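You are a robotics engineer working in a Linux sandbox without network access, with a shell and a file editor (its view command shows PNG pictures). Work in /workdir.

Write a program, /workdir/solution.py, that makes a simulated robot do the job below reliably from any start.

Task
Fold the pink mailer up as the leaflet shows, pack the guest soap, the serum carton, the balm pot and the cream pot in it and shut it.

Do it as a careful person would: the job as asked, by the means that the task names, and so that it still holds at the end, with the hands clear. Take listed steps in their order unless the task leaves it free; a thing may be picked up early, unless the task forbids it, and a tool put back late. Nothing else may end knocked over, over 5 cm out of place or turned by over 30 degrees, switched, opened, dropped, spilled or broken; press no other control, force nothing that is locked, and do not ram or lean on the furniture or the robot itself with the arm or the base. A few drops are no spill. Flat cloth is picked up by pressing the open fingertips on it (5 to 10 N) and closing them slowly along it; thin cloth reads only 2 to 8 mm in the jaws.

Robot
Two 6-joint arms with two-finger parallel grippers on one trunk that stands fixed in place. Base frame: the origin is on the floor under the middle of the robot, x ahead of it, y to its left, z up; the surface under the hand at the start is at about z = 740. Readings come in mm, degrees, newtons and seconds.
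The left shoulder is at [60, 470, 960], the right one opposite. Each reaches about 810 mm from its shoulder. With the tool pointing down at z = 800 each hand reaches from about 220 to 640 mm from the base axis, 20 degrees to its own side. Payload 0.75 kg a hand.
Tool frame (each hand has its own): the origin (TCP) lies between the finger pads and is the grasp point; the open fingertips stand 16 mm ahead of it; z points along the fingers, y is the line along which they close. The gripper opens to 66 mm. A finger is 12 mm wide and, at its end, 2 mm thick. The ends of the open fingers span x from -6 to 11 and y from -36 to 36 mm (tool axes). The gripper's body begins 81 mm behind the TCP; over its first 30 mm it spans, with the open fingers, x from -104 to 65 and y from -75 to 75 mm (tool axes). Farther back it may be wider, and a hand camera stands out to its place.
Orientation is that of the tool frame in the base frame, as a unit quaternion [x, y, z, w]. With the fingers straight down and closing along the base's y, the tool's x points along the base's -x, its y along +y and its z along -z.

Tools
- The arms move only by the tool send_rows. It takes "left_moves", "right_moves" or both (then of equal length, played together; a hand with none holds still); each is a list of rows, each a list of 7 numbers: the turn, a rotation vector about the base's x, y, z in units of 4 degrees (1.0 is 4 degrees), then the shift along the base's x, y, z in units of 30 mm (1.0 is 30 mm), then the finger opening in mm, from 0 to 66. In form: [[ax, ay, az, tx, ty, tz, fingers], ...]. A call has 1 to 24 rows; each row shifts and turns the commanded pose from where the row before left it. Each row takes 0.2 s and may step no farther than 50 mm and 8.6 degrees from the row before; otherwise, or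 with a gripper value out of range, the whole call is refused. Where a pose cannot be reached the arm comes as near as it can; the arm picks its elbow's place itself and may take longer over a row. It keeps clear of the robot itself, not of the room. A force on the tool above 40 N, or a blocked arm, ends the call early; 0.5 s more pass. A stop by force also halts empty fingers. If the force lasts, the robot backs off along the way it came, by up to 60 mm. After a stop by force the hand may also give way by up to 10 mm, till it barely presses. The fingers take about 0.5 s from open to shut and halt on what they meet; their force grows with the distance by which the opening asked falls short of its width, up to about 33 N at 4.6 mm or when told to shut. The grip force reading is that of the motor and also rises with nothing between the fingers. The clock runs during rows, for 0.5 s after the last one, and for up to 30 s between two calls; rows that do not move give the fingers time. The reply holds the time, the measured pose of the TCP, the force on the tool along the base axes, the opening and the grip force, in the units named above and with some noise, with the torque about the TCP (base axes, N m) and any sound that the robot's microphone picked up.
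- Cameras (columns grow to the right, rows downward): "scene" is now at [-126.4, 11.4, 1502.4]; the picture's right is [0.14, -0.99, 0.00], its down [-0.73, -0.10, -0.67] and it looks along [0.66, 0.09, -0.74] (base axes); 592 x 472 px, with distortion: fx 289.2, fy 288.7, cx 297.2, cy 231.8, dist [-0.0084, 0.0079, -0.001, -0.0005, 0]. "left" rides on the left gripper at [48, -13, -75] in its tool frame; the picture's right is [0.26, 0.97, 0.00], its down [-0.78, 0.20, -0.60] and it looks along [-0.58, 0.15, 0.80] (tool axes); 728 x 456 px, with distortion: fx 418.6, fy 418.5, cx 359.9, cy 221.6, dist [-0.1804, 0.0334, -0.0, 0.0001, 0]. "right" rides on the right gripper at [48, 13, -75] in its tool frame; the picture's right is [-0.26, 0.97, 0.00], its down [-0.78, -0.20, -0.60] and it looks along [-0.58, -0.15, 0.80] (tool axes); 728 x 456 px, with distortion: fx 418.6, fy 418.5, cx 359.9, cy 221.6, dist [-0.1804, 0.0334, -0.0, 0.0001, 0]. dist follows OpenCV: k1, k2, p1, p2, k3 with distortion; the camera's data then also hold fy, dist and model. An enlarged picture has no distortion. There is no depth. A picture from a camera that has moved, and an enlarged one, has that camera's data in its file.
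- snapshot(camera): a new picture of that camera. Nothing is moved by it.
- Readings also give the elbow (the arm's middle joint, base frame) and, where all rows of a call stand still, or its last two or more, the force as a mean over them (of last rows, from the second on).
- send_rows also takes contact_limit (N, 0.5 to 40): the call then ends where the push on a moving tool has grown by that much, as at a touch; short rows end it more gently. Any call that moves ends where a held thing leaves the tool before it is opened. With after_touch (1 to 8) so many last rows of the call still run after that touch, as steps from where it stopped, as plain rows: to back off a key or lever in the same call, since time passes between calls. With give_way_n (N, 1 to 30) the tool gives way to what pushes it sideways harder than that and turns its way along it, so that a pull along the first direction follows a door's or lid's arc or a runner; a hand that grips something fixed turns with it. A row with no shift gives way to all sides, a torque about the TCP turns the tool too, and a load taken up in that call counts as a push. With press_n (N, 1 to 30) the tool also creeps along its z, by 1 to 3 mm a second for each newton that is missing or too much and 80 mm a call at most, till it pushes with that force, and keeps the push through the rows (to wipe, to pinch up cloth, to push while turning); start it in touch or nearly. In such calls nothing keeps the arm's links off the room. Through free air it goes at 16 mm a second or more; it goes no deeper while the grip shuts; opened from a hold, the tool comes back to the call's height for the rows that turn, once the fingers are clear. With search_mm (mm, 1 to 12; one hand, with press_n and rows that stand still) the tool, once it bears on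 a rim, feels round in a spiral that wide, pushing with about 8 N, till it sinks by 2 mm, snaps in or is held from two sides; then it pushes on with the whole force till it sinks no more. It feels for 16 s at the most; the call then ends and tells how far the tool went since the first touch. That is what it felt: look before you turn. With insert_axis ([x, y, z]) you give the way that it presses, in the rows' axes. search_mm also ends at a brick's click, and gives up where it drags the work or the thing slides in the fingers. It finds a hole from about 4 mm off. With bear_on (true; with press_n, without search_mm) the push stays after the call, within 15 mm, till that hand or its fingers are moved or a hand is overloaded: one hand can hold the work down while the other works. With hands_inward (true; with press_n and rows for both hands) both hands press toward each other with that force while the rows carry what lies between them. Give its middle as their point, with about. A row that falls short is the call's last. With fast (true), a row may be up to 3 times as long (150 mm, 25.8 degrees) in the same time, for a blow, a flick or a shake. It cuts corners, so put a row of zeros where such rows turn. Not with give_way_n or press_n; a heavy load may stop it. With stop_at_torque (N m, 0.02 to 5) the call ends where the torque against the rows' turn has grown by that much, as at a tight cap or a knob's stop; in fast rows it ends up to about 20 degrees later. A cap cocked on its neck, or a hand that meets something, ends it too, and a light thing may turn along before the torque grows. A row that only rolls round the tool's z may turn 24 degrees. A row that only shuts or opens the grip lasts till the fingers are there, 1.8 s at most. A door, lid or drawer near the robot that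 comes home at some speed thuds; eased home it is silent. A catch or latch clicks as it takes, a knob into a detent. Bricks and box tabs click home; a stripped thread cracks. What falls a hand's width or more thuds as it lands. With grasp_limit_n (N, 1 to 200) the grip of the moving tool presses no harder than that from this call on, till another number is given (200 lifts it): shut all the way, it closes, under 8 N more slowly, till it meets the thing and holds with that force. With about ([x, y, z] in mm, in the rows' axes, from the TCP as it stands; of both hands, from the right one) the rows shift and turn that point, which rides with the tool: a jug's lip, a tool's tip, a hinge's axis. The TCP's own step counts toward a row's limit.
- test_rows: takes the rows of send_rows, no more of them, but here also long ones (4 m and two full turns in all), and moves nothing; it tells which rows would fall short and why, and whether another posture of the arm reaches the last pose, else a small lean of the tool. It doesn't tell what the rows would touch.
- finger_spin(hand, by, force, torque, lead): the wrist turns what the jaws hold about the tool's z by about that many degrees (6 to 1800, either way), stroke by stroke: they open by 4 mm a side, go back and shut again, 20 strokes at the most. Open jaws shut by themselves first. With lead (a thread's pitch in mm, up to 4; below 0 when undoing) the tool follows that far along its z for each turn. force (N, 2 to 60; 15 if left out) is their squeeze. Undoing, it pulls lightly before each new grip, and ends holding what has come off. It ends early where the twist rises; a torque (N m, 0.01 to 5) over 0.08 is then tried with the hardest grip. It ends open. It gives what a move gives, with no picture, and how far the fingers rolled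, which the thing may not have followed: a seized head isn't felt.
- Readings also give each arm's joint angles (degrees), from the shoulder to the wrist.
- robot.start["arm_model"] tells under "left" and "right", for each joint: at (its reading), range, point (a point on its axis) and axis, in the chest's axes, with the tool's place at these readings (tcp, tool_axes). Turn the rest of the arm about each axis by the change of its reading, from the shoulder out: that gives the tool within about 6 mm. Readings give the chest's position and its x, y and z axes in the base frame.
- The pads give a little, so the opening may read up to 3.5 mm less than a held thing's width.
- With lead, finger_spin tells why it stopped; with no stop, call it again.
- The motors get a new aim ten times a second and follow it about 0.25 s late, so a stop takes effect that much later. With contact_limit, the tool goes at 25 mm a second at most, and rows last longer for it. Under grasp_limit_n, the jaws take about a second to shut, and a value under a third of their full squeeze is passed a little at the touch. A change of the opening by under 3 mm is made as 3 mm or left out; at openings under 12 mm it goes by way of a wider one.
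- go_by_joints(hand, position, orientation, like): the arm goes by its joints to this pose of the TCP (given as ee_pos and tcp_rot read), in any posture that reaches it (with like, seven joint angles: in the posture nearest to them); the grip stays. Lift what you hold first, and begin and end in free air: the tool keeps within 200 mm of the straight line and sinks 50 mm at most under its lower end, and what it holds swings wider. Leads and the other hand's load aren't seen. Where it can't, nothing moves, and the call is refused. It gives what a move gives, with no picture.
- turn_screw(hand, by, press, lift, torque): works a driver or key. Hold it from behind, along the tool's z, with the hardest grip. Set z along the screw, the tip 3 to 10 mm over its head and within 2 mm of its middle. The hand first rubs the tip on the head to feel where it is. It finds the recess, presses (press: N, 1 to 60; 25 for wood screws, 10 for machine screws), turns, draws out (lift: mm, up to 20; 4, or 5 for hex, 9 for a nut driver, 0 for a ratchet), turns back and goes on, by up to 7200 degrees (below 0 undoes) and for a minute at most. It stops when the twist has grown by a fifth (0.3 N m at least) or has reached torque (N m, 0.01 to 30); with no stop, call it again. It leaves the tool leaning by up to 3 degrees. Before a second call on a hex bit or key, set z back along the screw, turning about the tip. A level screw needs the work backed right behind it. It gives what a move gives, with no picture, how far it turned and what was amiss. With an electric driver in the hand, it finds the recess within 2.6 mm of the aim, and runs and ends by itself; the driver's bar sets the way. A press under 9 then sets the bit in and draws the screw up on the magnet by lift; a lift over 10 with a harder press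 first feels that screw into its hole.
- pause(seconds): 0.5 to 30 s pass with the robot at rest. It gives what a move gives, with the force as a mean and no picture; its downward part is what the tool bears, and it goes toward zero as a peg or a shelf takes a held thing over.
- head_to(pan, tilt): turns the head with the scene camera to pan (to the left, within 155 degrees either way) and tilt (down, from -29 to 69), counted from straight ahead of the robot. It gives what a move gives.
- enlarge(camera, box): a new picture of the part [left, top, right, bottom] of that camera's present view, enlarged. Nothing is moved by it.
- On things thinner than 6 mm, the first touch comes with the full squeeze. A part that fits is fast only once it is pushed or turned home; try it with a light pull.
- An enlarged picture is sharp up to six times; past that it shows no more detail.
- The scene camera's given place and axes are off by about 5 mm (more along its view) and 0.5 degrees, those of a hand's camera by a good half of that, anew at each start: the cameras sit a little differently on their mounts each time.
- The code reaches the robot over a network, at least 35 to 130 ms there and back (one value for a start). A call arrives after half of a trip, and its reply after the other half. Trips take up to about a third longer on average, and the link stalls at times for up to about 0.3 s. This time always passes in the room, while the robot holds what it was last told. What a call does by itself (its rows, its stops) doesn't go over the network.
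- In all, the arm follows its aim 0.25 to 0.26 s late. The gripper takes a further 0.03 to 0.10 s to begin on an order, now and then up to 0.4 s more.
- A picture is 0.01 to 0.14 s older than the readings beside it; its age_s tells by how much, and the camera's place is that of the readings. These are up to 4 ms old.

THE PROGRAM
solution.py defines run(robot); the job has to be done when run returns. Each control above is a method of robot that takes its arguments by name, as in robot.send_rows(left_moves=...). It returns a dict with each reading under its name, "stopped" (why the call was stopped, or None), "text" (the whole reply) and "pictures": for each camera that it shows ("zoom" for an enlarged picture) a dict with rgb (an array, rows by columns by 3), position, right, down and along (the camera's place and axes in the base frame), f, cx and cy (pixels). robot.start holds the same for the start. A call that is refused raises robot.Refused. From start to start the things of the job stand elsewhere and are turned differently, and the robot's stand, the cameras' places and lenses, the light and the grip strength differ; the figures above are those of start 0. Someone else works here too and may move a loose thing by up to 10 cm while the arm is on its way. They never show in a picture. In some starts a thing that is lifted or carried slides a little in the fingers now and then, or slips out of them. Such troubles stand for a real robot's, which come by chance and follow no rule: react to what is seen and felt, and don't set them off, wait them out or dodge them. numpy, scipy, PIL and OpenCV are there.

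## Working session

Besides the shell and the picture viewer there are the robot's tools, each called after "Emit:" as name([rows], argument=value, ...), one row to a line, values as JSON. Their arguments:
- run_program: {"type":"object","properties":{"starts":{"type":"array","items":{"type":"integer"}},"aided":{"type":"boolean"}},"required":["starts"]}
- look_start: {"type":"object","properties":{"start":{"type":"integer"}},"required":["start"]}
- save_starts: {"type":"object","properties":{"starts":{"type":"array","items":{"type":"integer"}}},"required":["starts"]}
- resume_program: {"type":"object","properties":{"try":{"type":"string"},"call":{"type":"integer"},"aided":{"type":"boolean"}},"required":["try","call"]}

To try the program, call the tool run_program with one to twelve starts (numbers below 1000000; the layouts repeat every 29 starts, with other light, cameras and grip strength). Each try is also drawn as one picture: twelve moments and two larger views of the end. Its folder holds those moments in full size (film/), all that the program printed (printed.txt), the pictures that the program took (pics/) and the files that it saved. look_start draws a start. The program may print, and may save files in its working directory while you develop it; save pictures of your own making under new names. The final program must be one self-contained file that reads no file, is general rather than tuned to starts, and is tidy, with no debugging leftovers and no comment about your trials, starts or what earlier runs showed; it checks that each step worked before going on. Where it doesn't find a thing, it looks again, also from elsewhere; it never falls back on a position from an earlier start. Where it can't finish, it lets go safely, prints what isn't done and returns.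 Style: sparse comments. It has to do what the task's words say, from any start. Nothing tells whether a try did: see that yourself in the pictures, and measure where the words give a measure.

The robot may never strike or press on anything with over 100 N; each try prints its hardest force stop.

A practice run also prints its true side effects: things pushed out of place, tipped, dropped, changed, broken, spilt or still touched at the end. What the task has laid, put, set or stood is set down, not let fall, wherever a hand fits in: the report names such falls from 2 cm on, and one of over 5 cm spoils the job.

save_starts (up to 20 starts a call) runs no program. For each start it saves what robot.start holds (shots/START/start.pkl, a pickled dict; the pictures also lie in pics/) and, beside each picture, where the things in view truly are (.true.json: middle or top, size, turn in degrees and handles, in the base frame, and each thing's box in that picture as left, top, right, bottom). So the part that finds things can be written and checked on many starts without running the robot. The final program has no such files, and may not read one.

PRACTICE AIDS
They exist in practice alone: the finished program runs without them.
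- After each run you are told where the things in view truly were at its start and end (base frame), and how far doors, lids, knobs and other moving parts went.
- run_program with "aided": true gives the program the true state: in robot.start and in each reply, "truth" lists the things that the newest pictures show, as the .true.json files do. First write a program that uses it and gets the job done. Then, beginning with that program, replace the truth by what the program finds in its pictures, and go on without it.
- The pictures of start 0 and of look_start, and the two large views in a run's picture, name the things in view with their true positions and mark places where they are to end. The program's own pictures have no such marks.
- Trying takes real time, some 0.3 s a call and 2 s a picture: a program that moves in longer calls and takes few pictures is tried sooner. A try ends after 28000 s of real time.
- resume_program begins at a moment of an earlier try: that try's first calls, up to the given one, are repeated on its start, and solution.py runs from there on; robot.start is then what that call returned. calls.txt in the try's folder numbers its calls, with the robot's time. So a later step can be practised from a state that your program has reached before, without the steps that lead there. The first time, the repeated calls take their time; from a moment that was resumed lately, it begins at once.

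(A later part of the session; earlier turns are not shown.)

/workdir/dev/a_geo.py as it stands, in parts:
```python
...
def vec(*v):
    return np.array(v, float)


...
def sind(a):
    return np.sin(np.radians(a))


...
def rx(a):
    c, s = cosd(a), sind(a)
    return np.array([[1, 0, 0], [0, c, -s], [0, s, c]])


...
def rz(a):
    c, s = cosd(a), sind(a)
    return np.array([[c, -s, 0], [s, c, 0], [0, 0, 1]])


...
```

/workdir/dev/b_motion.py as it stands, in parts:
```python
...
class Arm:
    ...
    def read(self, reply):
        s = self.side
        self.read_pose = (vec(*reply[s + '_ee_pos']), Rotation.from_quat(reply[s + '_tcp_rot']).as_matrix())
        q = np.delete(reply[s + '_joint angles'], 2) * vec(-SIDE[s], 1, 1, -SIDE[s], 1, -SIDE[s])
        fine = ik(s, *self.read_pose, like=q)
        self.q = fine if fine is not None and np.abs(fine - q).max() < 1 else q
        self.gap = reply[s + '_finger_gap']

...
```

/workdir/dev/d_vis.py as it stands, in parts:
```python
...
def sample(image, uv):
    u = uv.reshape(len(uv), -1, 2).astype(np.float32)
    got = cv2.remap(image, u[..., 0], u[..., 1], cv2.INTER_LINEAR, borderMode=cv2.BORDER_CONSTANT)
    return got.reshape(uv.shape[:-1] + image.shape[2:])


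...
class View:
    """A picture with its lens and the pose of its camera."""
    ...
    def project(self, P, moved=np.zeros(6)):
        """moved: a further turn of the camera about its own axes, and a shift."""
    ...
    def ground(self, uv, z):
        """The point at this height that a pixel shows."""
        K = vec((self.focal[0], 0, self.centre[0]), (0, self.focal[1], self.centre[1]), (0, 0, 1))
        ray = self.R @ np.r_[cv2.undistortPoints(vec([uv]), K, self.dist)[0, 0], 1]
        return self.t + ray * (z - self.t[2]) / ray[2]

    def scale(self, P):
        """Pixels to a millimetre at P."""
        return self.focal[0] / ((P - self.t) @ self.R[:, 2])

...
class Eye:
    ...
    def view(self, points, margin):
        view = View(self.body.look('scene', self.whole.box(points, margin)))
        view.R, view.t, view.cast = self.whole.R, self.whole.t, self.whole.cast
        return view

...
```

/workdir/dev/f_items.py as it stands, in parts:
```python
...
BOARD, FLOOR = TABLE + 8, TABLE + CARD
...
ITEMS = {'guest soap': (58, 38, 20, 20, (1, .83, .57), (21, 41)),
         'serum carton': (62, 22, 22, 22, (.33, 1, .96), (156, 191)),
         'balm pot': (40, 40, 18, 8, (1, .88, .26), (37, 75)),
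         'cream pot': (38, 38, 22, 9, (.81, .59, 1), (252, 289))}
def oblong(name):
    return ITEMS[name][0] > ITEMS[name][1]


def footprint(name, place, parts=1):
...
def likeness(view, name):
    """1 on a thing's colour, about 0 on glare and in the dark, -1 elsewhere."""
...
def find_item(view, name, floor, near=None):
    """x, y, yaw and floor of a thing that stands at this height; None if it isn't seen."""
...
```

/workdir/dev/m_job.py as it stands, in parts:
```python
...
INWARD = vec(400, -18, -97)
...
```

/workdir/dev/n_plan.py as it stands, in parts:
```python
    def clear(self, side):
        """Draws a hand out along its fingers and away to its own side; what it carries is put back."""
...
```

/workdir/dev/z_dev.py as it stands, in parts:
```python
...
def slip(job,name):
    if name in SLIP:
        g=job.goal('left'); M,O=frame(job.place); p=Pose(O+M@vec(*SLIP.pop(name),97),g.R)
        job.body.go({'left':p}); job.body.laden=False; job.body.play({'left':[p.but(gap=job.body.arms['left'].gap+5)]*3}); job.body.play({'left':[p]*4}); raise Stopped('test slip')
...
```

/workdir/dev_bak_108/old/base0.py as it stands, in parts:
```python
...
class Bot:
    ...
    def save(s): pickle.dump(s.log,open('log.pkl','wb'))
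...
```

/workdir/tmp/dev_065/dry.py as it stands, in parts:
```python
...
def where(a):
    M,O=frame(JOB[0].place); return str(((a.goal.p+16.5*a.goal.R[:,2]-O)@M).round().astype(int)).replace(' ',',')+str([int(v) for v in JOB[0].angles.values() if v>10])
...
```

View /workdir/tmp/end_pack.png

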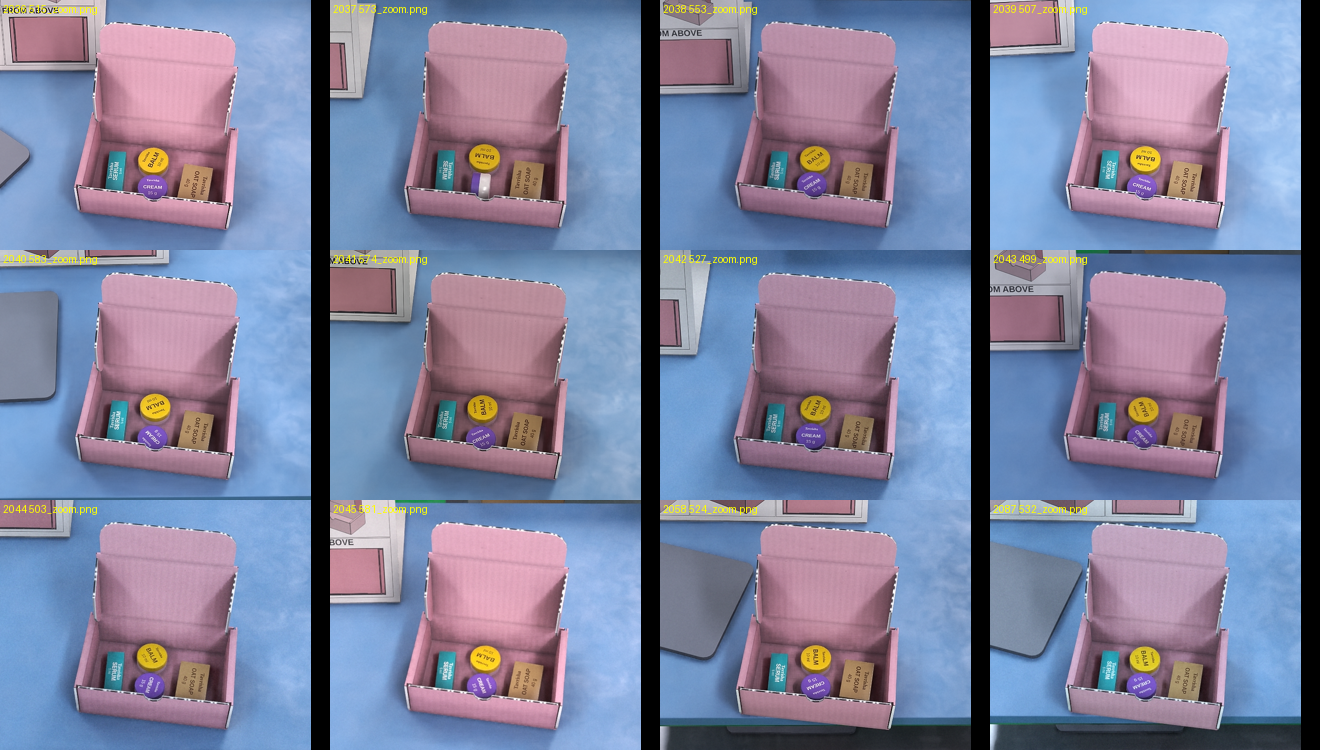

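View /workdir/tmp/end_zoom.png

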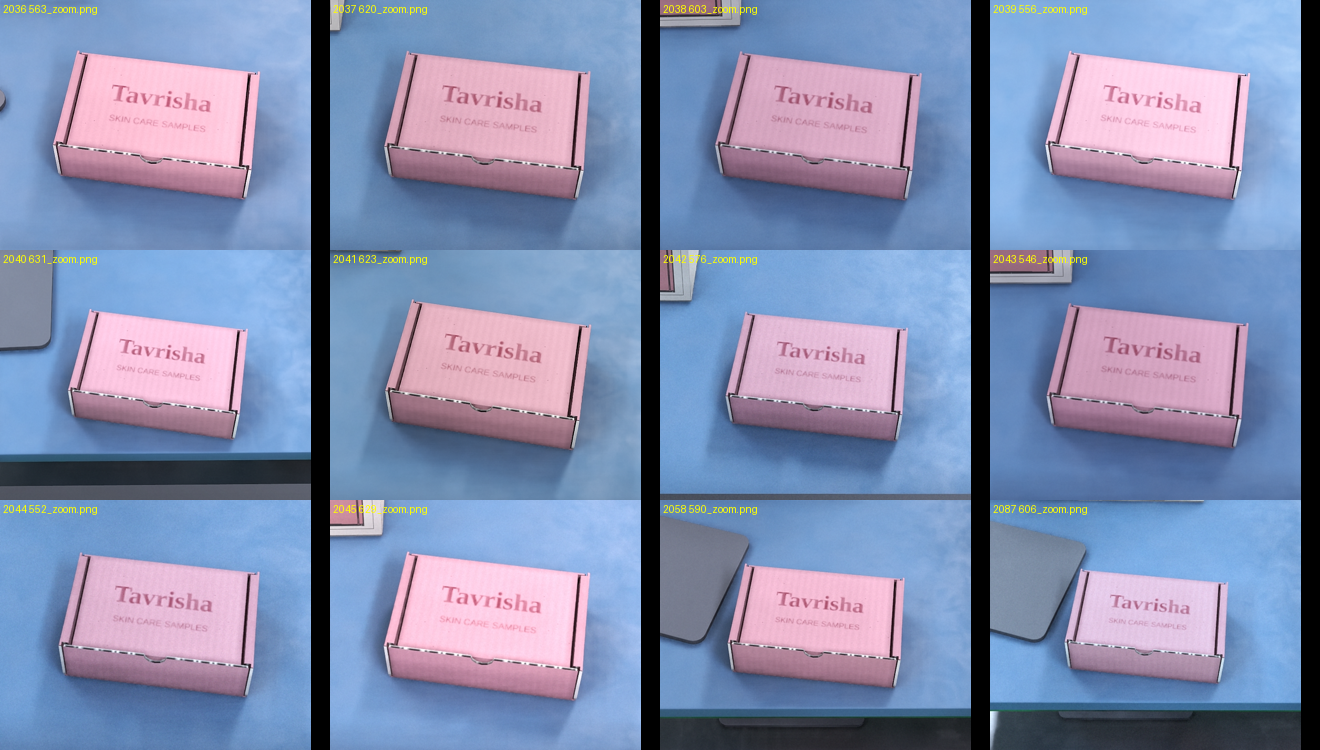

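```bash
cd /workdir; python3 - <<'E'
from PIL import Image,ImageDraw
fs=[('2037',f) for f in '515_left 534_zoom 537_zoom 538_zoom 541_left 545_left 550_left 561_zoom'.split()]+[('2040',f) for f in '497_left 517_zoom 523_left'.split()]+[('2044',f) for f in '416_zoom 420_left'.split()]+[('2058',f) for f in '495_left 501_zoom 505_left'.split()]
M=Image.new('RGB',(1400,4*260))
for i,(s,f) in enumerate(fs):
    im=Image.open(f'/workdir/runs/109_start{s}/pics/{f}.png').convert('RGB'); im.thumbnail((350,260)); ImageDraw.Draw(im).text((3,3),s+' '+f,fill=(255,0,0)); M.paste(im,((i%4)*350,(i//4)*260))
M.save('/workdir/tmp/m.png')
E
ls tmp | grep -i leaf; grep -n "    def grasp" -A100 solution.py; grep -n "^ITEMS" -B3 -A75 solution.py
```

```text
1488:    def grasp(self, name, places):
1489-        """The way to a thing that leaves arm and fingers the most room, ending in the grasp, and that room."""
1490-        width, place, (M, origin) = ITEMS[name][1], places[name], frame(self.place)
1491-        P, inside = vec(place[0], place[1], place[3] + 12), place[3] == FLOOR
1492-        stowed = {n: np.r_[(origin + M[:, :2] @ SLOTS[n][0])[:2], self.place[2] + 90] for n in self.stowed}
1493-        rims = [footprint(n, p, 4) for n, p in {**places, **stowed}.items() if n != name]
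1494-        others = np.vstack(rims + [(0, 0)]) - P[:2]
1495-        options = []
1496-        for skew, cant, nod in product((-9, 0, 9, 171, 180, 189) if oblong(name) else range(0, 360, 15),
1497-                                       (0, -12, 12, -24, 24)[:3 + 2 * inside], (0, -14, 14)[:1 + 2 * inside]):
1498-            turn = place[2] + 90 + skew
1499-            across, along = np.abs(others @ rz(turn)[:2, :2]).T
1500-            free = across[along < 14].min(initial=99) - width / 2 - 7.5
1501-            R = rz(turn) @ tool((cant, SLOTS[name][1][1] + nod), 90)
1502-            pose = Pose(P - 10 * R[:, 2], R, min(66, width + np.clip(free, 7, 10 if inside else 26)))
1503-            way = (self.way_in if inside else self.way_to)(pose) + [pose]
1504-            Q = [ik('left', p.p, R) for p in way]
1505-            if any(q is None for q in Q) or np.ptp(Q, axis=0).max() > 110:
1506-                continue
1507-            fingers = FINGERS + np.sign(FINGERS) * (0, pose.gap / 2, 0) + 16.5 * UP
1508-            B = pose.p + np.vstack([HAND_POINTS[2:], fingers]) @ R.T
1509-            plate = np.maximum(B[:, 0] - 170, B[:, 2] - 850).min()
1510-            column = np.linalg.norm((B - shoulder('left'))[:, :2], axis=1).min() - 95
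1511-            joints = min(min(slack(q - self.body.arms['left'].offset), q[4] - 8) for q in Q)
1512-            room = min(5 * joints, plate, column, 3 * free, 3 * self.clearance(B, inside), 30)
1513-            options.append((way, room - .1 * (B[:, 0].max() - P[0]) * (P[0] > 330)
1514-                            - .4 * abs(wrap(skew, 180)) * oblong(name) - .6 * abs(cant) - .4 * abs(nod)))
1515-        return max(options, key=lambda option: option[1], default=(None, -999))
1516-
1517-    def take(self, name, places):
1518-        """Picks a thing up. If a look from just above shows it elsewhere, notes that in places instead."""
1519-        body, arm, place, way = self.body, self.body.arms['left'], places[name], self.grasp(name, places)[0]
1520-        if way is None:
1521-            raise Failed('the %s is out of reach' % name)
1522-        grasp = way.pop()
1523-        body.swing({'left': way[0]})
1524-        body.go({'left': way[1:]}, rest=1)
1525-        body.settle('left')
1526-        view = self.hand_view('left')
1527-        seen = find_item(view, name, place[3], place)
1528-        if seen is None and self.tries[name] > 2:
1529-            seen = place
1530-        if seen is None:
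1531-            places.clear()
1532-        else:
1533-            places[name] = seen
1534-            shift, turn = (seen - place)[:3] * (1, 1, 0), wrap(seen[2] - place[2], 180) * oblong(name)
1535-            self.way_back = way + [Pose(grasp.p + shift, rz(turn) @ grasp.R, grasp.gap)]
1536-            if max(np.linalg.norm(shift), abs(turn)) < 12 and not self.seize(name, self.way_back[-1]):
1537-                places.clear()
1538-        way = [p.but(gap=arm.goal.gap) for p in way]
1539-        body.go({'left': way.pop()}, step=12)
1540-        body.go({'left': way[::-1]})
1541-        return body.laden
1542-
1543-    def seize(self, name, grasp):
1544-        body, arm = self.body, self.body.arms['left']
1545-        body.go({'left': grasp.but(24 * UP)}, rest=1)
1546-        body.settle('left')
1547-        body.go({'left': grasp}, step=8, rest=1)
1548-        body.play({'left': [grasp.but(gap=0)]}, grasp_limit_n=8)
1549-        body.laden = 14 < arm.gap < ITEMS[name][1] + 4
1550-        if not body.laden:
1551-            body.play({'left': [grasp] * 3}, grasp_limit_n=200)
1552-        return body.laden
1553-
1554-    def put(self, name):
1555-        body, arm = self.body, self.body.arms['left']
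1556-        slot, lean, turn = SLOTS[name]
1557-        R = rz(turn) @ tool(lean, 90)
1558-        P = vec(*slot, CARD + 12) + 6.5 * R[:, 2]
1559-        hub, beside = self.way_in(self.tip(P, R))[:2]
1560-        body.swing({'left': hub})
1561-        body.go({'left': beside})
1562-        self.locate()
1563-        down = self.tip(P, R)
1564-        body.go({'left': self.way_in(down)[2:] + [down.but(-32 * down.R[:, 2])]}, rest=1)
1565-        body.settle('left')
1566-        body.go({'left': down.but(-10 * down.R[:, 2])}, step=6)
1567-        if arm.gap < 14:
1568-            raise Stopped('the %s has slipped out' % name)
1569-        body.laden = False
1570-        body.go({'left': down.but(force=-2 * UP)}, step=5, rest=1)
1571-        if arm.miss()[2] > 4.5:  # it has met a neighbour
1572-            above, down = down.but(20 * UP), self.tip(P + 6 * unit((*slot, 0) - vec(-8, 3, 0)), R)
1573-            body.go({'left': [above, down.but(20 * UP), down.but(force=-2 * UP)]}, step=5, rest=1)
1574-        down = down.but(gap=arm.gap + 6)
1575-        body.play({'left': [down] * 2}, grasp_limit_n=200)
1576-        self.stowed.add(name)
1577-        body.go({'left': self.way_in(down)[::-1]}, step=18)
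1578-
1579-    def push_aside(self):
1580-        """Pushes the box away from a thing that has fallen beside its left end."""
1581-        before, after = (self.tip((x, -8, 50), tool((-40, 0), 180), 60) for x in (-112, -52))
1582-        self.body.swing({'left': Pose(HUB, before.R, 60)})
1583-        self.body.go({'left': before}, rest=1)
1584-        self.body.go({'left': after}, step=7, rest=1)
1585-        self.body.go({'left': [before, Pose(HUB, before.R, 60)]})
1586-        self.place = self.place + 44 * unit(after.p - before.p)
1587-        self.locate()
1588-    def clear(self, side):
799-
800-BOARD, FLOOR = TABLE + 8, TABLE + CARD
801-# name: length, width, height, depth of its coloured part, its colour and the range of its hues
802:ITEMS = {'guest soap': (58, 38, 20, 20, (1, .83, .57), (21, 41)),
803-         'serum carton': (62, 22, 22, 22, (.33, 1, .96), (156, 191)),
804-         'balm pot': (40, 40, 18, 8, (1, .88, .26), (37, 75)),
805-         'cream pot': (38, 38, 22, 9, (.81, .59, 1), (252, 289))}
806-
807-
808-def oblong(name):
809-    return ITEMS[name][0] > ITEMS[name][1]
810-
811-
812-def footprint(name, place, parts=1):
813-    if oblong(name):
814-        rim = vec((1, 1), (1, -1), (-1, -1), (-1, 1))
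815-        rim = np.vstack(np.linspace(rim, np.roll(rim, 1, 0), parts, endpoint=False))
816-    else:
817-        rim = np.c_[cosd(np.arange(0, 360, 15)), sind(np.arange(0, 360, 15))]
818-    return place[:2] + rim * ITEMS[name][:2] / 2 @ rz(place[2])[:2, :2].T
819-
820-
821-def likeness(view, name):
822-    """1 on a thing's colour, about 0 on glare and in the dark, -1 elsewhere."""
823-    colour, (low, high) = ITEMS[name][4:]
824-    rgb = cv2.GaussianBlur(view.rgb.astype(np.float32), (0, 0), .8)
825-    white, clipped, rgb = rgb.min(2) > 230, rgb > 247, rgb / view.cast / 255
826-    gain = np.where(rgb * ~clipped == (rgb * ~clipped).max(2, keepdims=True), rgb / colour, 0).max(2, keepdims=True)
827-    rgb = np.where(clipped & ~white[..., None], np.clip(gain * colour, rgb, 1.35 * rgb), rgb)
828-    h, s, v = np.moveaxis(cv2.cvtColor(rgb.astype(np.float32), cv2.COLOR_RGB2HSV), 2, 0)
829-    h = h + 25 * (s * np.minimum(v, .9) - .38) * (h < 100)
830-    tinted = np.clip(np.minimum(h - low, high - h) / 6 + .5, 0, 1) * np.clip((s - .12) / .12, 0, 1) * (v > .2)
831-    match = tinted * np.clip((s + min(colour) - .71) / .12, 0, 1)
832-    dark = np.clip((.36 - v) / .08, 0, 1)
833-    glare = np.max([np.clip((v - .7) / .1, 0, 1) * np.clip((.25 - s) / .1, 0, 1), white, tinted * (v > .5)], 0)
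834-    return (match - (1 - match) * (1 - dark - 1.3 * glare)).astype(np.float32)
835-
836-
837-def find_item(view, name, floor, near=None):
838-    """x, y, yaw and floor of a thing that stands at this height; None if it isn't seen."""
839-    length, width, height, depth = ITEMS[name][:4]
840-    like = likeness(view, name)
841-    sums, strays = (np.pad(np.cumsum(image, 1), ((0, 0), (1, 0))) for image in (like, np.maximum(like, 0)))
842-
843-    def inside(place, image, grown=0):
844-        rim = footprint(name, place)
845-        rim += grown * (rim - place[:2]) / np.linalg.norm(rim - place[:2], axis=1)[:, None]
846-        uv = view.project(np.vstack([np.c_[rim, np.full(len(rim), floor + height - d)] for d in (0, depth)]))
847-        a = cv2.convexHull(uv.astype(np.float32))[:, 0]
848-        b, rows = np.roll(a, -1, 0), np.arange(len(like))[:, None]
849-        crossing = (a[:, 1] <= rows) != (b[:, 1] <= rows)
850-        x = a[:, 0] + (rows - a[:, 1]) * (b - a)[:, 0] / np.where(crossing, (b - a)[:, 1], 1)
851-        x = np.clip(x + .5, 0, like.shape[1])[crossing].astype(np.float32).reshape(-1, 2)
852-        if not len(x):
853-            return 0, 1
854-        ends = sample(image, np.dstack([np.sort(x, 1), np.broadcast_to(rows, crossing.shape)[crossing].reshape(-1, 2)]))
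855-        return (ends[:, 1] - ends[:, 0]).sum(), cv2.contourArea(a)
856-
857-    found = []
858-    _, _, stats, centres = cv2.connectedComponentsWithStats(
859-        cv2.morphologyEx((like > .5).astype(np.uint8), cv2.MORPH_CLOSE, np.ones((3, 3))))
860-    for i in 1 + np.argsort(-stats[1:, 4])[:6]:
861-        P = view.ground(centres[i], floor + height - depth / 3)
862-        if not 150 < P[0] < 660 or not -340 < P[1] < 620 or near is not None and np.linalg.norm(P[:2] - near[:2]) > 45 \
863-                or not .1 < stats[i, 4] / (length * width * view.scale(P) ** 2) < 4:
864-            continue
865-        moves = np.vstack([np.zeros(3), np.eye(3), -np.eye(3)]) * (1, 1, 2 * oblong(name))
866-        place = max((vec(*P[:2], a) for a in range(0, 180, 12)), key=lambda p: inside(p, sums)[0])
867-        for step in (6, 6, 6, 3, 3, 3, 3, 1.5, 1.5, 1.5, 1.5, .7, .7, .7, .7, .3, .3, .3):
868-            place = max(place + step * moves, key=lambda p: inside(p, sums)[0])
869-        (score, area), spill = inside(place, sums), inside(place, strays, 9)[0] - inside(place, strays, 2)[0]
870-        found.append((np.r_[place, floor], (score - spill) / area))
871-    return max(found + [(None, .3 if near is None else .15)], key=lambda f: f[1])[0]
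872-
873-
874-def in_box(view, name, box, slot=None):
875-    """Whether enough of a thing's colour shows between the walls of the box; at its slot, glare counts too."""
876-    M, origin = frame(box)
877-    grid = np.stack(np.meshgrid(np.arange(-84., 85), np.arange(-40., 54), ITEMS[name][2] + CARD), -1)
```

View /workdir/tmp/m.png

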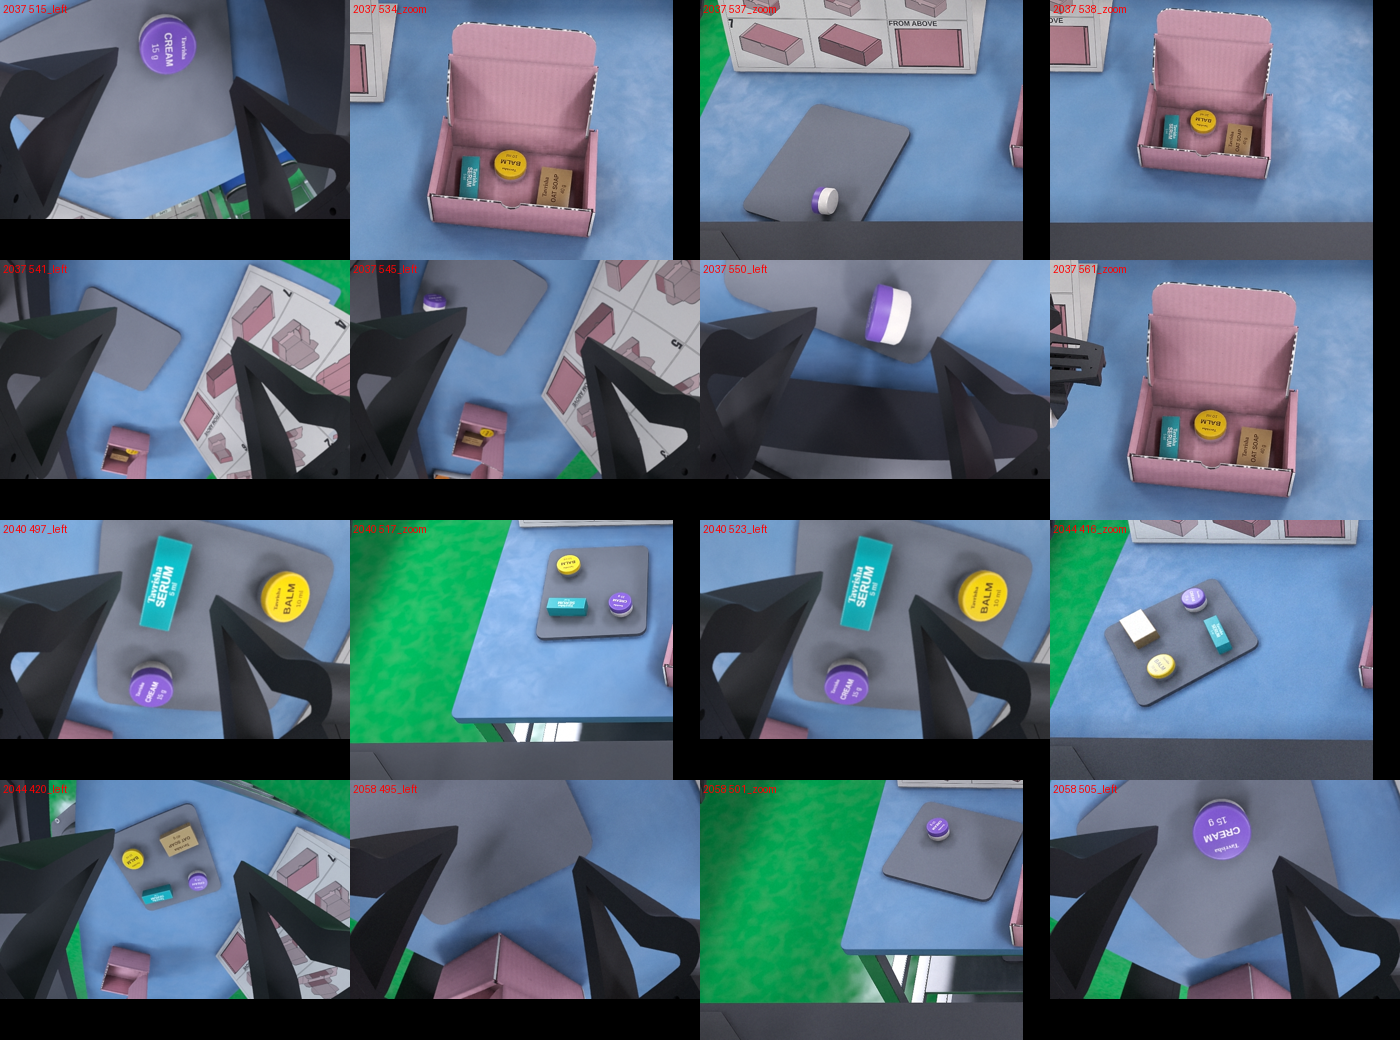

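```bash
cd /workdir; cp solution.py tmp/solution_109.py; cp -r dev dev_bak_109
cd dev; sed -n '/^def spot/,$p' f_items.py; cat mk.sh e2.py; cat z_dev.py; grep -n "def way_in" -A14 ../solution.py; grep -n "def way_to" -A10 ../solution.py;  sed -n '/    def take/,/    def put/p' m_job.py; tail -3 m_job.py; head -3 n_plan.py; cat fin.py | head -30
```

```text
def spot(view, name, box):
    """Where a thing stands: on the board, on the mat or in the box; None if it isn't seen."""
    place, (M, origin) = find_item(view, name, BOARD), frame(box)
    if place is None:
        return None
    if np.all(np.abs((place[:2] - origin[:2]) @ M[:2, :2]) < (92, 58)):
        return find_item(view, name, FLOOR, place)
    ring = place[:2] + 1.5 * (footprint(name, place, 6) - place[:2])
    if np.mean(sample(view.tone, view.project(np.c_[ring, np.full(len(ring), BOARD)])) < -.55) > .5:
        return find_item(view, name, TABLE, place)
    return place
#!/bin/bash
cd /workdir/dev; cat [a-y]_*.py z_dev.py $1 > ../solution.py; python3 -m py_compile ../solution.py


import pickle, os, glob
np.set_printoptions(precision=1, suppress=True, linewidth=200)
_out=open('out.txt','a')
def note(*a): print(*a,file=_out,flush=True)
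_call=Body.call; CALLS=[0]; LAST={}; WATCH=[]
def _logged(self,name,**k):
    r=_call(self,name,**k); CALLS[0]+=1; LAST['r']=r; LAST['f']=r if 'left_ft_force' in r else LAST.get('f',self.robot.start); LAST['t']=r.get('time',LAST.get('t'))
    for l in r.get('text','').split('\n'):
        if 'heard' in l or 'stopped' in l: note(CALLS[0],'>>',l[:170])
    return r
Body.call=_logged
def thing(r,name):
    for t in r.get('truth') or []:
        if t['name']==name: return t
def short(n): return n[12:].replace('wall top','top').replace(' wall','').replace('lid wing','wing').replace(' flap','')
def tiny(n): return n.replace('left ','L').replace('right ','R').replace(' ear','E').replace('front','fr').replace('back','bk')
def true_angles(r): return {short(t['name']):t['now'] for t in r.get('truth') or [] if 'now' in t}
def true_place(r,angles=None):
    m=thing(r,'pink mailer')
    if not m: return None
    A=dict(angles or {}); T={short(t['name']):t for t in r['truth'] if 'now' in t}; A.update({n:t['now'] for n,t in T.items()})
    F=fold(A); P=[(0,0)]; Q=[m['centre'][:2]]
    for n,t in T.items():
        o=np.array(PANELS[n][3]); c=vec(*(o.min(0)+o.max(0))/2,1.4); P.append((F[n][0]@c+F[n][1])[:2]); Q.append(t['centre'][:2])
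    P,Q=np.array(P),np.array(Q)
    if len(P)<4: return vec(*m['centre'][:2],m['yaw'])
    return least_squares(lambda x:(x[:2]+P@rz(x[2])[:2,:2].T-Q).ravel(),vec(*m['centre'][:2],m['yaw']),loss='cauchy',f_scale=.6).x
def hands(job):
    M=rz(job.place[2])
    return ' '.join(f"{s[0]}:m{(a.miss()@M).round().astype(int)}F{(vec(*LAST['f'][s+'_ft_force'])@M).round().astype(int)}g{a.gap:.0f}" for s,a in job.body.arms.items() if a.pose()[0][2]<TABLE+75 or np.abs(a.goal.force).max()>0)
def keep(im,tag): os.makedirs('v',exist_ok=True); cv2.imwrite(f'v/{CALLS[0]:03d}_{tag.replace(" ","_")}.png',im)
def overlay(F):
    im=F.view.rgb[:,:,::-1].copy(); _,_,uv,n,off,sh,la=F.probe(F.x,2)
    for p,s,l in zip(uv,sh,la): cv2.circle(im,tuple(int(v) for v in p*8),7,(0,200,0) if s else (0,0,255) if l else (0,255,255),-1,cv2.LINE_AA,3)
    return im
_locate=Job.locate
def _loc(self,*loose,**k):
    import sys,time
    who=sys._getframe(1).f_code.co_name; before=dict(place=self.place.copy(),angles=dict(self.angles),fixed=set(self.fixed),loose=loose,R=self.eye.whole.R,t=self.eye.whole.t); t0=time.process_time()
    try: _locate(self,*loose,**k)
    except Failed: note(CALLS[0],who,'LOST',true_angles(LAST['r']),true_place(LAST['r'])); raise
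    if k.get('wide'): return
    r=LAST['r']; T=true_angles(r); p=true_place(r,self.angles); F=self.fit; sh,la=F.tally(F.x); sp=dict(zip(FLAPS,F.spread[10:]))
    txt=[f"{tiny(n)}={a:.0f}"+(f"/{T[n]:.0f}" if n in T else '')+(f"~{sp[n]:.0f}" if sp[n]>2.5 else '') for n,a in self.angles.items() if n in loose or (n in T and abs(T[n]-a)>4) or abs(a-before['angles'][n])>5]
    note(CALLS[0],who,self.place.round().astype(int),'' if p is None else f"e{(self.place-p).round(1)}",f"{sh.sum()}-{la.sum()}",*txt,hands(self))
    keep(overlay(F),who); pickle.dump({**before,'picture':{k:v for k,v in r['pictures']['zoom'].items() if k!='rgb'},'truth':T,'true_place':p,'found':(self.place,self.angles)},open(f'v/{CALLS[0]:03d}.pkl','wb'))
Job.locate=_loc
def _watch(self,tag):
    import sys
    who=sys._getframe(1).f_code.co_name
    if who not in WATCH and 'all' not in WATCH: return note('  ',who,tag,hands(self))
    v=self.eye.view(corners(self.place,self.angles),20); T=true_angles(LAST['r'])
    note('  ',CALLS[0],who,tag,*[f"{tiny(n)}={a:.0f}" for n,a in T.items() if abs(a-self.angles[n])>3],hands(self)); keep(v.rgb[:,:,::-1],who+'_'+tag)
Job.watch=_watch
def ck(job,tag):
    d=dict(arms={s:{**a.__dict__,'goal':a.goal.__dict__,'trail':[]} for s,a in job.body.arms.items()},calls=CALLS[0],whole=job.eye.whole.__dict__,job={k:v for k,v in job.__dict__.items() if k not in('body','eye','fit','way_back')})
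    pickle.dump(d,open(f'ck_{tag}.pkl','wb')); note('==',tag,'call',CALLS[0],'t',LAST.get('t'))
def rejob(robot,run,tag):
    d=pickle.load(open(glob.glob(f'/workdir/runs/{run}*/ck_{tag}.pkl')[0],'rb'))
    body=Body.__new__(Body); body.robot=robot; body.laden=False; body.clicks=0; body.arms={}
    for s,v in d['arms'].items():
        a=Arm.__new__(Arm); a.__dict__.update(v); a.goal=Pose(**v['goal']); body.arms[s]=a
    CALLS[0]=d['calls']; job=Job(body); job.__dict__.update(d['job']); job.eye=Eye.__new__(Eye); job.eye.body=body
    job.eye.whole=View.__new__(View); job.eye.whole.__dict__.update(d['whole']); return job
def items(job,tag=None):
    r=LAST['r']; M,O=frame(true_place(r,job.angles) if thing(r,'pink mailer') else job.place)
    note('   ',*[f"{n[:5]}{((vec(*t['centre'])-O)@M).round().astype(int).tolist()}y{wrap(t['yaw']-job.place[2],180):.0f}t{t['tilt']}" for n in ITEMS for t in [thing(r,n)] if t],'|',*[t[:2].round() for t in (tag or {}).values() if t is not None])
SLIP={}
def slip(job,name):
    if name in SLIP:
        g=job.goal('left'); M,O=frame(job.place); p=Pose(O+M@vec(*SLIP.pop(name),97),g.R)
        job.body.go({'left':p}); job.body.laden=False; job.body.play({'left':[p.but(gap=job.body.arms['left'].gap+5)]*3}); job.body.play({'left':[p]*4}); raise Stopped('test slip')
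def _err(name,p):
    t=thing(LAST['r'],name)
    return '' if not t or p is None else 'e%s'%vec(p[0]-t['centre'][0],p[1]-t['centre'][1],wrap(p[2]-t['yaw'],180)*(ITEMS[name][0]>ITEMS[name][1])).round(1)
def _noted(self,view,name,place,seen):
    keep(view.rgb[:,:,::-1],'hover_'+name); note(CALLS[0],'hover',name,None if seen is None else (seen-place)[:3],_err(name,seen))
def _surveyed(self,places): note(CALLS[0],'survey',*[f"{n[:5]}{p.round().astype(int).tolist()}{_err(n,p)}r{self.grasp(n,places)[1]:.0f}" for n,p in places.items()])
Job.noted,Job.surveyed=_noted,_surveyed
1477:    def way_in(self, pose):
1478-        """To beside the box, over its left end before the wing, and to above the pose."""
1479-        M, origin = frame(self.place)
1480-        way = [HUB, origin + M @ vec(-190, -30, 97), origin + M @ vec(-55, -24, 97), pose.p - 62 * pose.R[:, 2]]
1481-        return [Pose(p, pose.R, pose.gap) for p in way]
1482-
1483-    def way_to(self, pose):
1484-        """From where the hand can turn freely to above a pose outside the box."""
1485-        nearer = pose.p[:2] + 100 * unit((shoulder('left') - pose.p)[:2])
1486-        return [Pose([*np.clip(nearer, (325, 240), (380, 450)), TABLE + 80], pose.R, pose.gap), pose.but(45 * UP)]
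1487-
1488-    def grasp(self, name, places):
1489-        """The way to a thing that leaves arm and fingers the most room, ending in the grasp, and that room."""
1490-        width, place, (M, origin) = ITEMS[name][1], places[name], frame(self.place)
1491-        P, inside = vec(place[0], place[1], place[3] + 12), place[3] == FLOOR
1483:    def way_to(self, pose):
1484-        """From where the hand can turn freely to above a pose outside the box."""
1485-        nearer = pose.p[:2] + 100 * unit((shoulder('left') - pose.p)[:2])
1486-        return [Pose([*np.clip(nearer, (325, 240), (380, 450)), TABLE + 80], pose.R, pose.gap), pose.but(45 * UP)]
1487-
1488-    def grasp(self, name, places):
1489-        """The way to a thing that leaves arm and fingers the most room, ending in the grasp, and that room."""
1490-        width, place, (M, origin) = ITEMS[name][1], places[name], frame(self.place)
1491-        P, inside = vec(place[0], place[1], place[3] + 12), place[3] == FLOOR
1492-        stowed = {n: np.r_[(origin + M[:, :2] @ SLOTS[n][0])[:2], self.place[2] + 90] for n in self.stowed}
1493-        rims = [footprint(n, p, 4) for n, p in {**places, **stowed}.items() if n != name]
    def take(self, name, places):
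        """Picks a thing up. If a look from just above shows it elsewhere, notes that in places instead."""
        body, arm, place, way = self.body, self.body.arms['left'], places[name], self.grasp(name, places)[0]
        if way is None:
            raise Failed('the %s is out of reach' % name)
        grasp = way.pop()
        body.swing({'left': way[0]})
        body.go({'left': way[1:]}, rest=1)
        body.settle('left')
        view = self.hand_view('left')
        seen = find_item(view, name, place[3], place)
        self.noted(view, name, place, seen)
        if seen is None and self.tries[name] > 2:
            seen = place
        if seen is None:
            places.clear()
        else:
            places[name] = seen
            shift, turn = (seen - place)[:3] * (1, 1, 0), wrap(seen[2] - place[2], 180) * oblong(name)
            self.way_back = way + [Pose(grasp.p + shift, rz(turn) @ grasp.R, grasp.gap)]
            if max(np.linalg.norm(shift), abs(turn)) < 12 and not self.seize(name, self.way_back[-1]):
                places.clear()
        way = [p.but(gap=arm.goal.gap) for p in way]
        body.go({'left': way.pop()}, step=12)
        body.go({'left': way[::-1]})
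        return body.laden

    def seize(self, name, grasp):
        body, arm = self.body, self.body.arms['left']
        body.go({'left': grasp.but(24 * UP)}, rest=1)
        body.settle('left')
        body.go({'left': grasp}, step=8, rest=1)
        body.play({'left': [grasp.but(gap=0)]}, grasp_limit_n=8)
        note('   gap', arm.gap, arm.miss())
        body.laden = 14 < arm.gap < ITEMS[name][1] + 4
        if not body.laden:
            body.play({'left': [grasp] * 3}, grasp_limit_n=200)
        return body.laden

    def put(self, name):
        self.body.go({'left': [before, Pose(HUB, before.R, 60)]})
        self.place = self.place + 44 * unit(after.p - before.p)
        self.locate()
    def clear(self, side):
        """Draws a hand out along its fingers and away to its own side; what it carries is put back."""
        body, arm = self.body, self.body.arms[side]
import glob,re,ast,builtins
s=''.join(open(f).read() for f in sorted(glob.glob('/workdir/dev/[a-y]_*.py')))
s=re.sub(r"return ck\(self, '\w+'\)","return",s)
s=s.replace("except Stopped as e:","except Stopped:")
s='\n'.join(l for l in s.split('\n') if not re.match(r"\s*(note\(|ck\(|self\.watch\(|self\.noted\(|self\.surveyed\(|items\(self\)|slip\(self)",l))
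doc='''"""Folds the mailer, packs the four samples in it and shuts it.

A model of the blank is matched to the pictures after each step. One hand holds the mailer while the other folds;
each crease is taken well past its angle, since the card springs back.
"""
'''
s=doc+re.sub(r'\n{4,}','\n\n\n',s).strip('\n')+'\n'
open('/workdir/solution.py','w').write(s)
t=ast.parse(s)
defs={n.name for n in ast.walk(t) if isinstance(n,(ast.FunctionDef,ast.ClassDef))}
stores={n.id for n in ast.walk(t) if isinstance(n,ast.Name) and not isinstance(n.ctx,ast.Load)}|{n.arg for n in ast.walk(t) if isinstance(n,ast.arg)}|{(a.asname or a.name) for n in ast.walk(t) if isinstance(n,(ast.Import,ast.ImportFrom)) for a in n.names}|{n.name for n in ast.walk(t) if isinstance(n,ast.ExceptHandler) and n.name}
loads={n.id for n in ast.walk(t) if isinstance(n,ast.Name) and isinstance(n.ctx,ast.Load)}
al={n.attr for n in ast.walk(t) if isinstance(n,ast.Attribute) and isinstance(n.ctx,ast.Load)}
ast_={n.attr for n in ast.walk(t) if isinstance(n,ast.Attribute) and not isinstance(n.ctx,ast.Load)}
print('undefined',loads-defs-stores-set(dir(builtins)))
print('unused',(defs|stores|ast_)-loads-al)
print('self undefined',{n.attr for n in ast.walk(t) if isinstance(n,ast.Attribute) and isinstance(n.value,ast.Name) and n.value.id in('self','job','body','arm','fit','view')}-defs-ast_)
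for f in ast.walk(t):
    if isinstance(f,ast.FunctionDef):
        st={n.id for n in ast.walk(f) if isinstance(n,ast.Name) and isinstance(n.ctx,ast.Store)}|{a.arg for a in ast.walk(f.args) if isinstance(a,ast.arg)}
        u=st-{n.id for n in ast.walk(f) if isinstance(n,ast.Name) and isinstance(n.ctx,ast.Load)}-{'_','self'}
        if u: print(f.name,u)
print(len(s.split('\n')),'lines; long:',[(i+1,len(l)) for i,l in enumerate(s.split('\n')) if len(l)>120])
```

```bash
cd /workdir/dev; python3 - <<'E'
def sub(f,*pairs):
    s=open(f).read()
    for a,b in zip(pairs[::2],pairs[1::2]):
        assert s.count(a)==1,(f,a,s.count(a))
        s=s.replace(a,b)
    open(f,'w').write(s)
s=open('f_items.py').read()
a,b=s.index('def find_item'),s.index('def in_box')
new='''def find_item(view, name, floor, near=None):
    """x, y, yaw, floor and tilt of a thing that rests at this height; None if it isn't seen."""
    length, width, height, depth = ITEMS[name][:4]
    like = likeness(view, name)
    sums, strays = (np.pad(np.cumsum(image, 1), ((0, 0), (1, 0))) for image in (like, np.maximum(like, 0)))

    def enclosed(points, image):
        a = cv2.convexHull(view.project(points).astype(np.float32))[:, 0]
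        b, rows = np.roll(a, -1, 0), np.arange(len(like))[:, None]
        crossing = (a[:, 1] <= rows) != (b[:, 1] <= rows)
        x = a[:, 0] + (rows - a[:, 1]) * (b - a)[:, 0] / np.where(crossing, (b - a)[:, 1], 1)
        x = np.clip(x + .5, 0, like.shape[1])[crossing].astype(np.float32).reshape(-1, 2)
        if not len(x):
            return np.zeros(2)
        ends = sample(image, np.dstack([np.sort(x, 1), np.broadcast_to(rows, crossing.shape)[crossing].reshape(-1, 2)]))
        return vec((ends[:, 1] - ends[:, 0]).sum(), cv2.contourArea(a))

    def inside(place, image, grown=0):
        R, lying, rim = rz(place[2]) @ rx(place[4]), place[4] > 0, footprint(name, np.zeros(3))
        rim += grown * rim / np.linalg.norm(rim, axis=1)[:, None]
        rim = vec(*place[:2], floor + (width if lying else height) / 2) + rim @ R[:, :2].T
        top, under = (rim + (height / 2 - d) * R[:, 2] for d in (-grown * lying, depth + grown * lying))
        whole = enclosed(np.vstack([top, under]), image)
        return whole - enclosed(under, image) if (view.t - under[0]) @ R[:, 2] < 0 else whole

    def match(pixel, tilt):
        P = view.ground(pixel, floor + (.7 * width if tilt else height - depth / 3))
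        behind = (height - depth) / 2 * sind(tilt)
        place = max((vec(*(P + behind * rz(a)[:, 1])[:2], a, floor, tilt) for a in range(0, 180 + 2 * tilt, 12)),
                    key=lambda p: inside(p, sums)[0])
        moves = np.vstack([np.zeros(5), np.eye(3, 5), -np.eye(3, 5)]) * (1, 1, 2 * oblong(name, place), 0, 0)
        for step in (6, 6, 6, 3, 3, 3, 3, 1.5, 1.5, 1.5, 1.5, .7, .7, .7, .7, .3, .3, .3):
            place = max(place + step * moves, key=lambda p: inside(p, sums)[0])
        return place

    found = []
    _, _, stats, centres = cv2.connectedComponentsWithStats(
        cv2.morphologyEx((like > .5).astype(np.uint8), cv2.MORPH_CLOSE, np.ones((3, 3))))
    for i in 1 + np.argsort(-stats[1:, 4])[:6]:
        P = view.ground(centres[i], floor + height - depth / 3)
        if not 150 < P[0] < 660 or not -340 < P[1] < 620 or near is not None and np.linalg.norm(P[:2] - near[:2]) > 45 \\
                or not .1 < stats[i, 4] / (length * width * view.scale(P) ** 2) < 4:
            continue
        tilts = (0,) if oblong(name) or floor == FLOOR else (0, 90)
        cands = [match(centres[i], tilt) for tilt in tilts]
        place = max(cands, key=lambda p: inside(p, sums)[0] * (.75 if p[4] else 1))
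        (score, area), spill = inside(place, sums), inside(place, strays, 9)[0] - inside(place, strays, 2)[0]
        found.append((place, (score - spill) / max(area, 1)))
        DBG.append((place, found[-1][1], [inside(p, sums)[0] / view.scale(P) ** 2 for p in cands]))
    return max(found + [(None, .3 if near is None else .15)], key=lambda f: f[1])[0]


DBG = []


'''
open('f_items.py','w').write(s[:a]+new+s[b:])
sub('f_items.py','''def oblong(name):
    return ITEMS[name][0] > ITEMS[name][1]
''','''def oblong(name, place=None):
    """Whether a thing's yaw matters; a pot's does once it lies on its side."""
    return bool(ITEMS[name][0] > ITEMS[name][1] or place is not None and place[4])
''')
E
cat [a-y]_*.py > ../tmp/lib.py; cd ..; cat > tmp/fp.py <<'E'
import sys,glob,json
sys.path.insert(0,'/workdir/tmp')
import lib
from lib import *
from PIL import Image
from multiprocessing import Pool
np.set_printoptions(precision=0,suppress=True)
def load(f):
    pic=json.load(open(f[:-3]+'json')); pic['rgb']=np.array(Image.open(f).convert('RGB')); return View(pic)
def one(d):
    out=[];n=0
    fs=sorted(glob.glob(d+'/pics/*.png')); cast=load(d+'/pics/005_zoom.png').cast
    k=min(i for i,f in enumerate(fs) if i>30 and f.endswith('left.png'))
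    for f in fs[k-2:]:
        v=load(f)
        if 'zoom' in f: v.cast=cast
        for name in ('balm pot','cream pot'):
            DBG.clear(); p=find_item(v,name,BOARD); n+=1
            for q,s,raw in DBG:
                if q[4] and s>.15: out.append(f"{d[-4:]} {f.split('/')[-1][:5]} {name[:5]} {q} {s:.2f} {np.array(raw)} {'*' if p is q else ''}")
    return out,n
with Pool(2) as P:
    R=P.map(one,sorted(glob.glob('/workdir/runs/10[89]_start*')))
L=[l for o,n in R for l in o]; print(sum(n for o,n in R),len(L)); print('\n'.join(L[:40]))
E
time python3 tmp/fp.py
```

```text
982 67
2024 505_z cream [324. -13. 257. 748.  90.] 0.75 [490. 657.] *
2024 507_z cream [324. -12. 261. 748.  90.] 0.75 [500. 667.] *
2024 508_z cream [324. -13. 257. 748.  90.] 0.74 [487. 655.] *
2024 516_z cream [324. -13. 257. 748.  90.] 0.74 [485. 653.] *
2024 524_z cream [330. -10. 261. 748.  90.] 0.69 [396. 617.] *
2025 513_z cream [342.  -9. 255. 748.  90.] 0.70 [463. 619.] *
2025 516_z cream [342. -10. 255. 748.  90.] 0.70 [462. 619.] *
2025 522_z cream [342. -10. 254. 748.  90.] 0.70 [461. 618.] *
2025 531_z cream [347.  -6. 255. 748.  90.] 0.71 [437. 628.] *
2027 509_z cream [335.  -9. 259. 748.  90.] 0.65 [405. 579.] *
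2027 511_z cream [335. -10. 258. 748.  90.] 0.70 [452. 623.] *
2027 512_z cream [335.  -9. 260. 748.  90.] 0.64 [396. 569.] *
2027 518_z cream [335.  -9. 260. 748.  90.] 0.64 [398. 570.] *
2027 527_z cream [339.  -9. 258. 748.  90.] 0.66 [393. 582.] *
2028 527_z cream [339.  -4. 257. 748.  90.] 0.65 [379. 575.] *
2028 529_z cream [338.  -4. 258. 748.  90.] 0.68 [404. 602.] *
2028 530_z cream [338.  -4. 260. 748.  90.] 0.65 [379. 576.] *
2028 538_z cream [339.  -4. 260. 748.  90.] 0.65 [387. 580.] *
2028 546_z cream [342.  -2. 257. 748.  90.] 0.62 [327. 550.] *
2029 524_z cream [328. -21. 260. 748.  90.] 0.72 [477. 643.] *
2029 527_z cream [328. -21. 260. 748.  90.] 0.72 [475. 641.] *
2029 537_z cream [328. -21. 260. 748.  90.] 0.72 [478. 643.] *
2029 545_z cream [334. -20. 259. 748.  90.] 0.73 [460. 651.] *
2029 553_z cream [332. -20. 258. 748.  90.] 0.73 [453. 646.] *
2030 571_z cream [334. -11. 255. 748.  90.] 0.77 [480. 672.] *
2031 530_z cream [331. -22. 256. 748.  90.] 0.61 [336. 542.] *
2031 532_z cream [332. -22. 255. 748.  90.] 0.65 [372. 579.] *
2031 533_z cream [332. -22. 255. 748.  90.] 0.61 [336. 540.] *
2031 541_z cream [331. -22. 256. 748.  90.] 0.61 [336. 543.] *
2031 549_z cream [335. -20. 259. 748.  90.] 0.57 [280. 509.] *
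2032 523_z cream [334.  -2. 260. 748.  90.] 0.65 [361. 580.] *
2032 525_z cream [334.  -2. 259. 748.  90.] 0.67 [388. 598.] *
2032 526_z cream [334.  -2. 260. 748.  90.] 0.65 [358. 578.] *
2032 533_z cream [334.  -1. 261. 748.  90.] 0.66 [364. 585.] *
2032 542_z cream [339.   2. 258. 748.  90.] 0.60 [299. 531.] *
2034 498_z cream [330.   1. 256. 748.  90.] 0.68 [389. 597.] *
2034 500_z cream [329.   0. 255. 748.  90.] 0.72 [426. 629.] *
2034 501_z cream [330.   1. 256. 748.  90.] 0.69 [394. 601.] *
2034 510_z cream [330.   1. 256. 748.  90.] 0.69 [393. 600.] *
2034 518_z cream [333.   2. 253. 748.  90.] 0.68 [363. 591.] *
real	0m45.507s
user	1m25.464s
sys	0m2.583s
```

```bash
cd /workdir; sed -i 's/if q\[4\] and s>.15:/if q[4] and s>.15 and not (300<q[0] and q[0]<400 and abs(q[1])<40):/' tmp/fp.py; python3 tmp/fp.py
```

```text
982 2
2037 537_z cream [242. 356.  -4. 748.  90.] 0.37 [ -8. 323.] *
2037 550_l cream [239. 337. 173. 748.  90.] 0.72 [329. 443.] *
```

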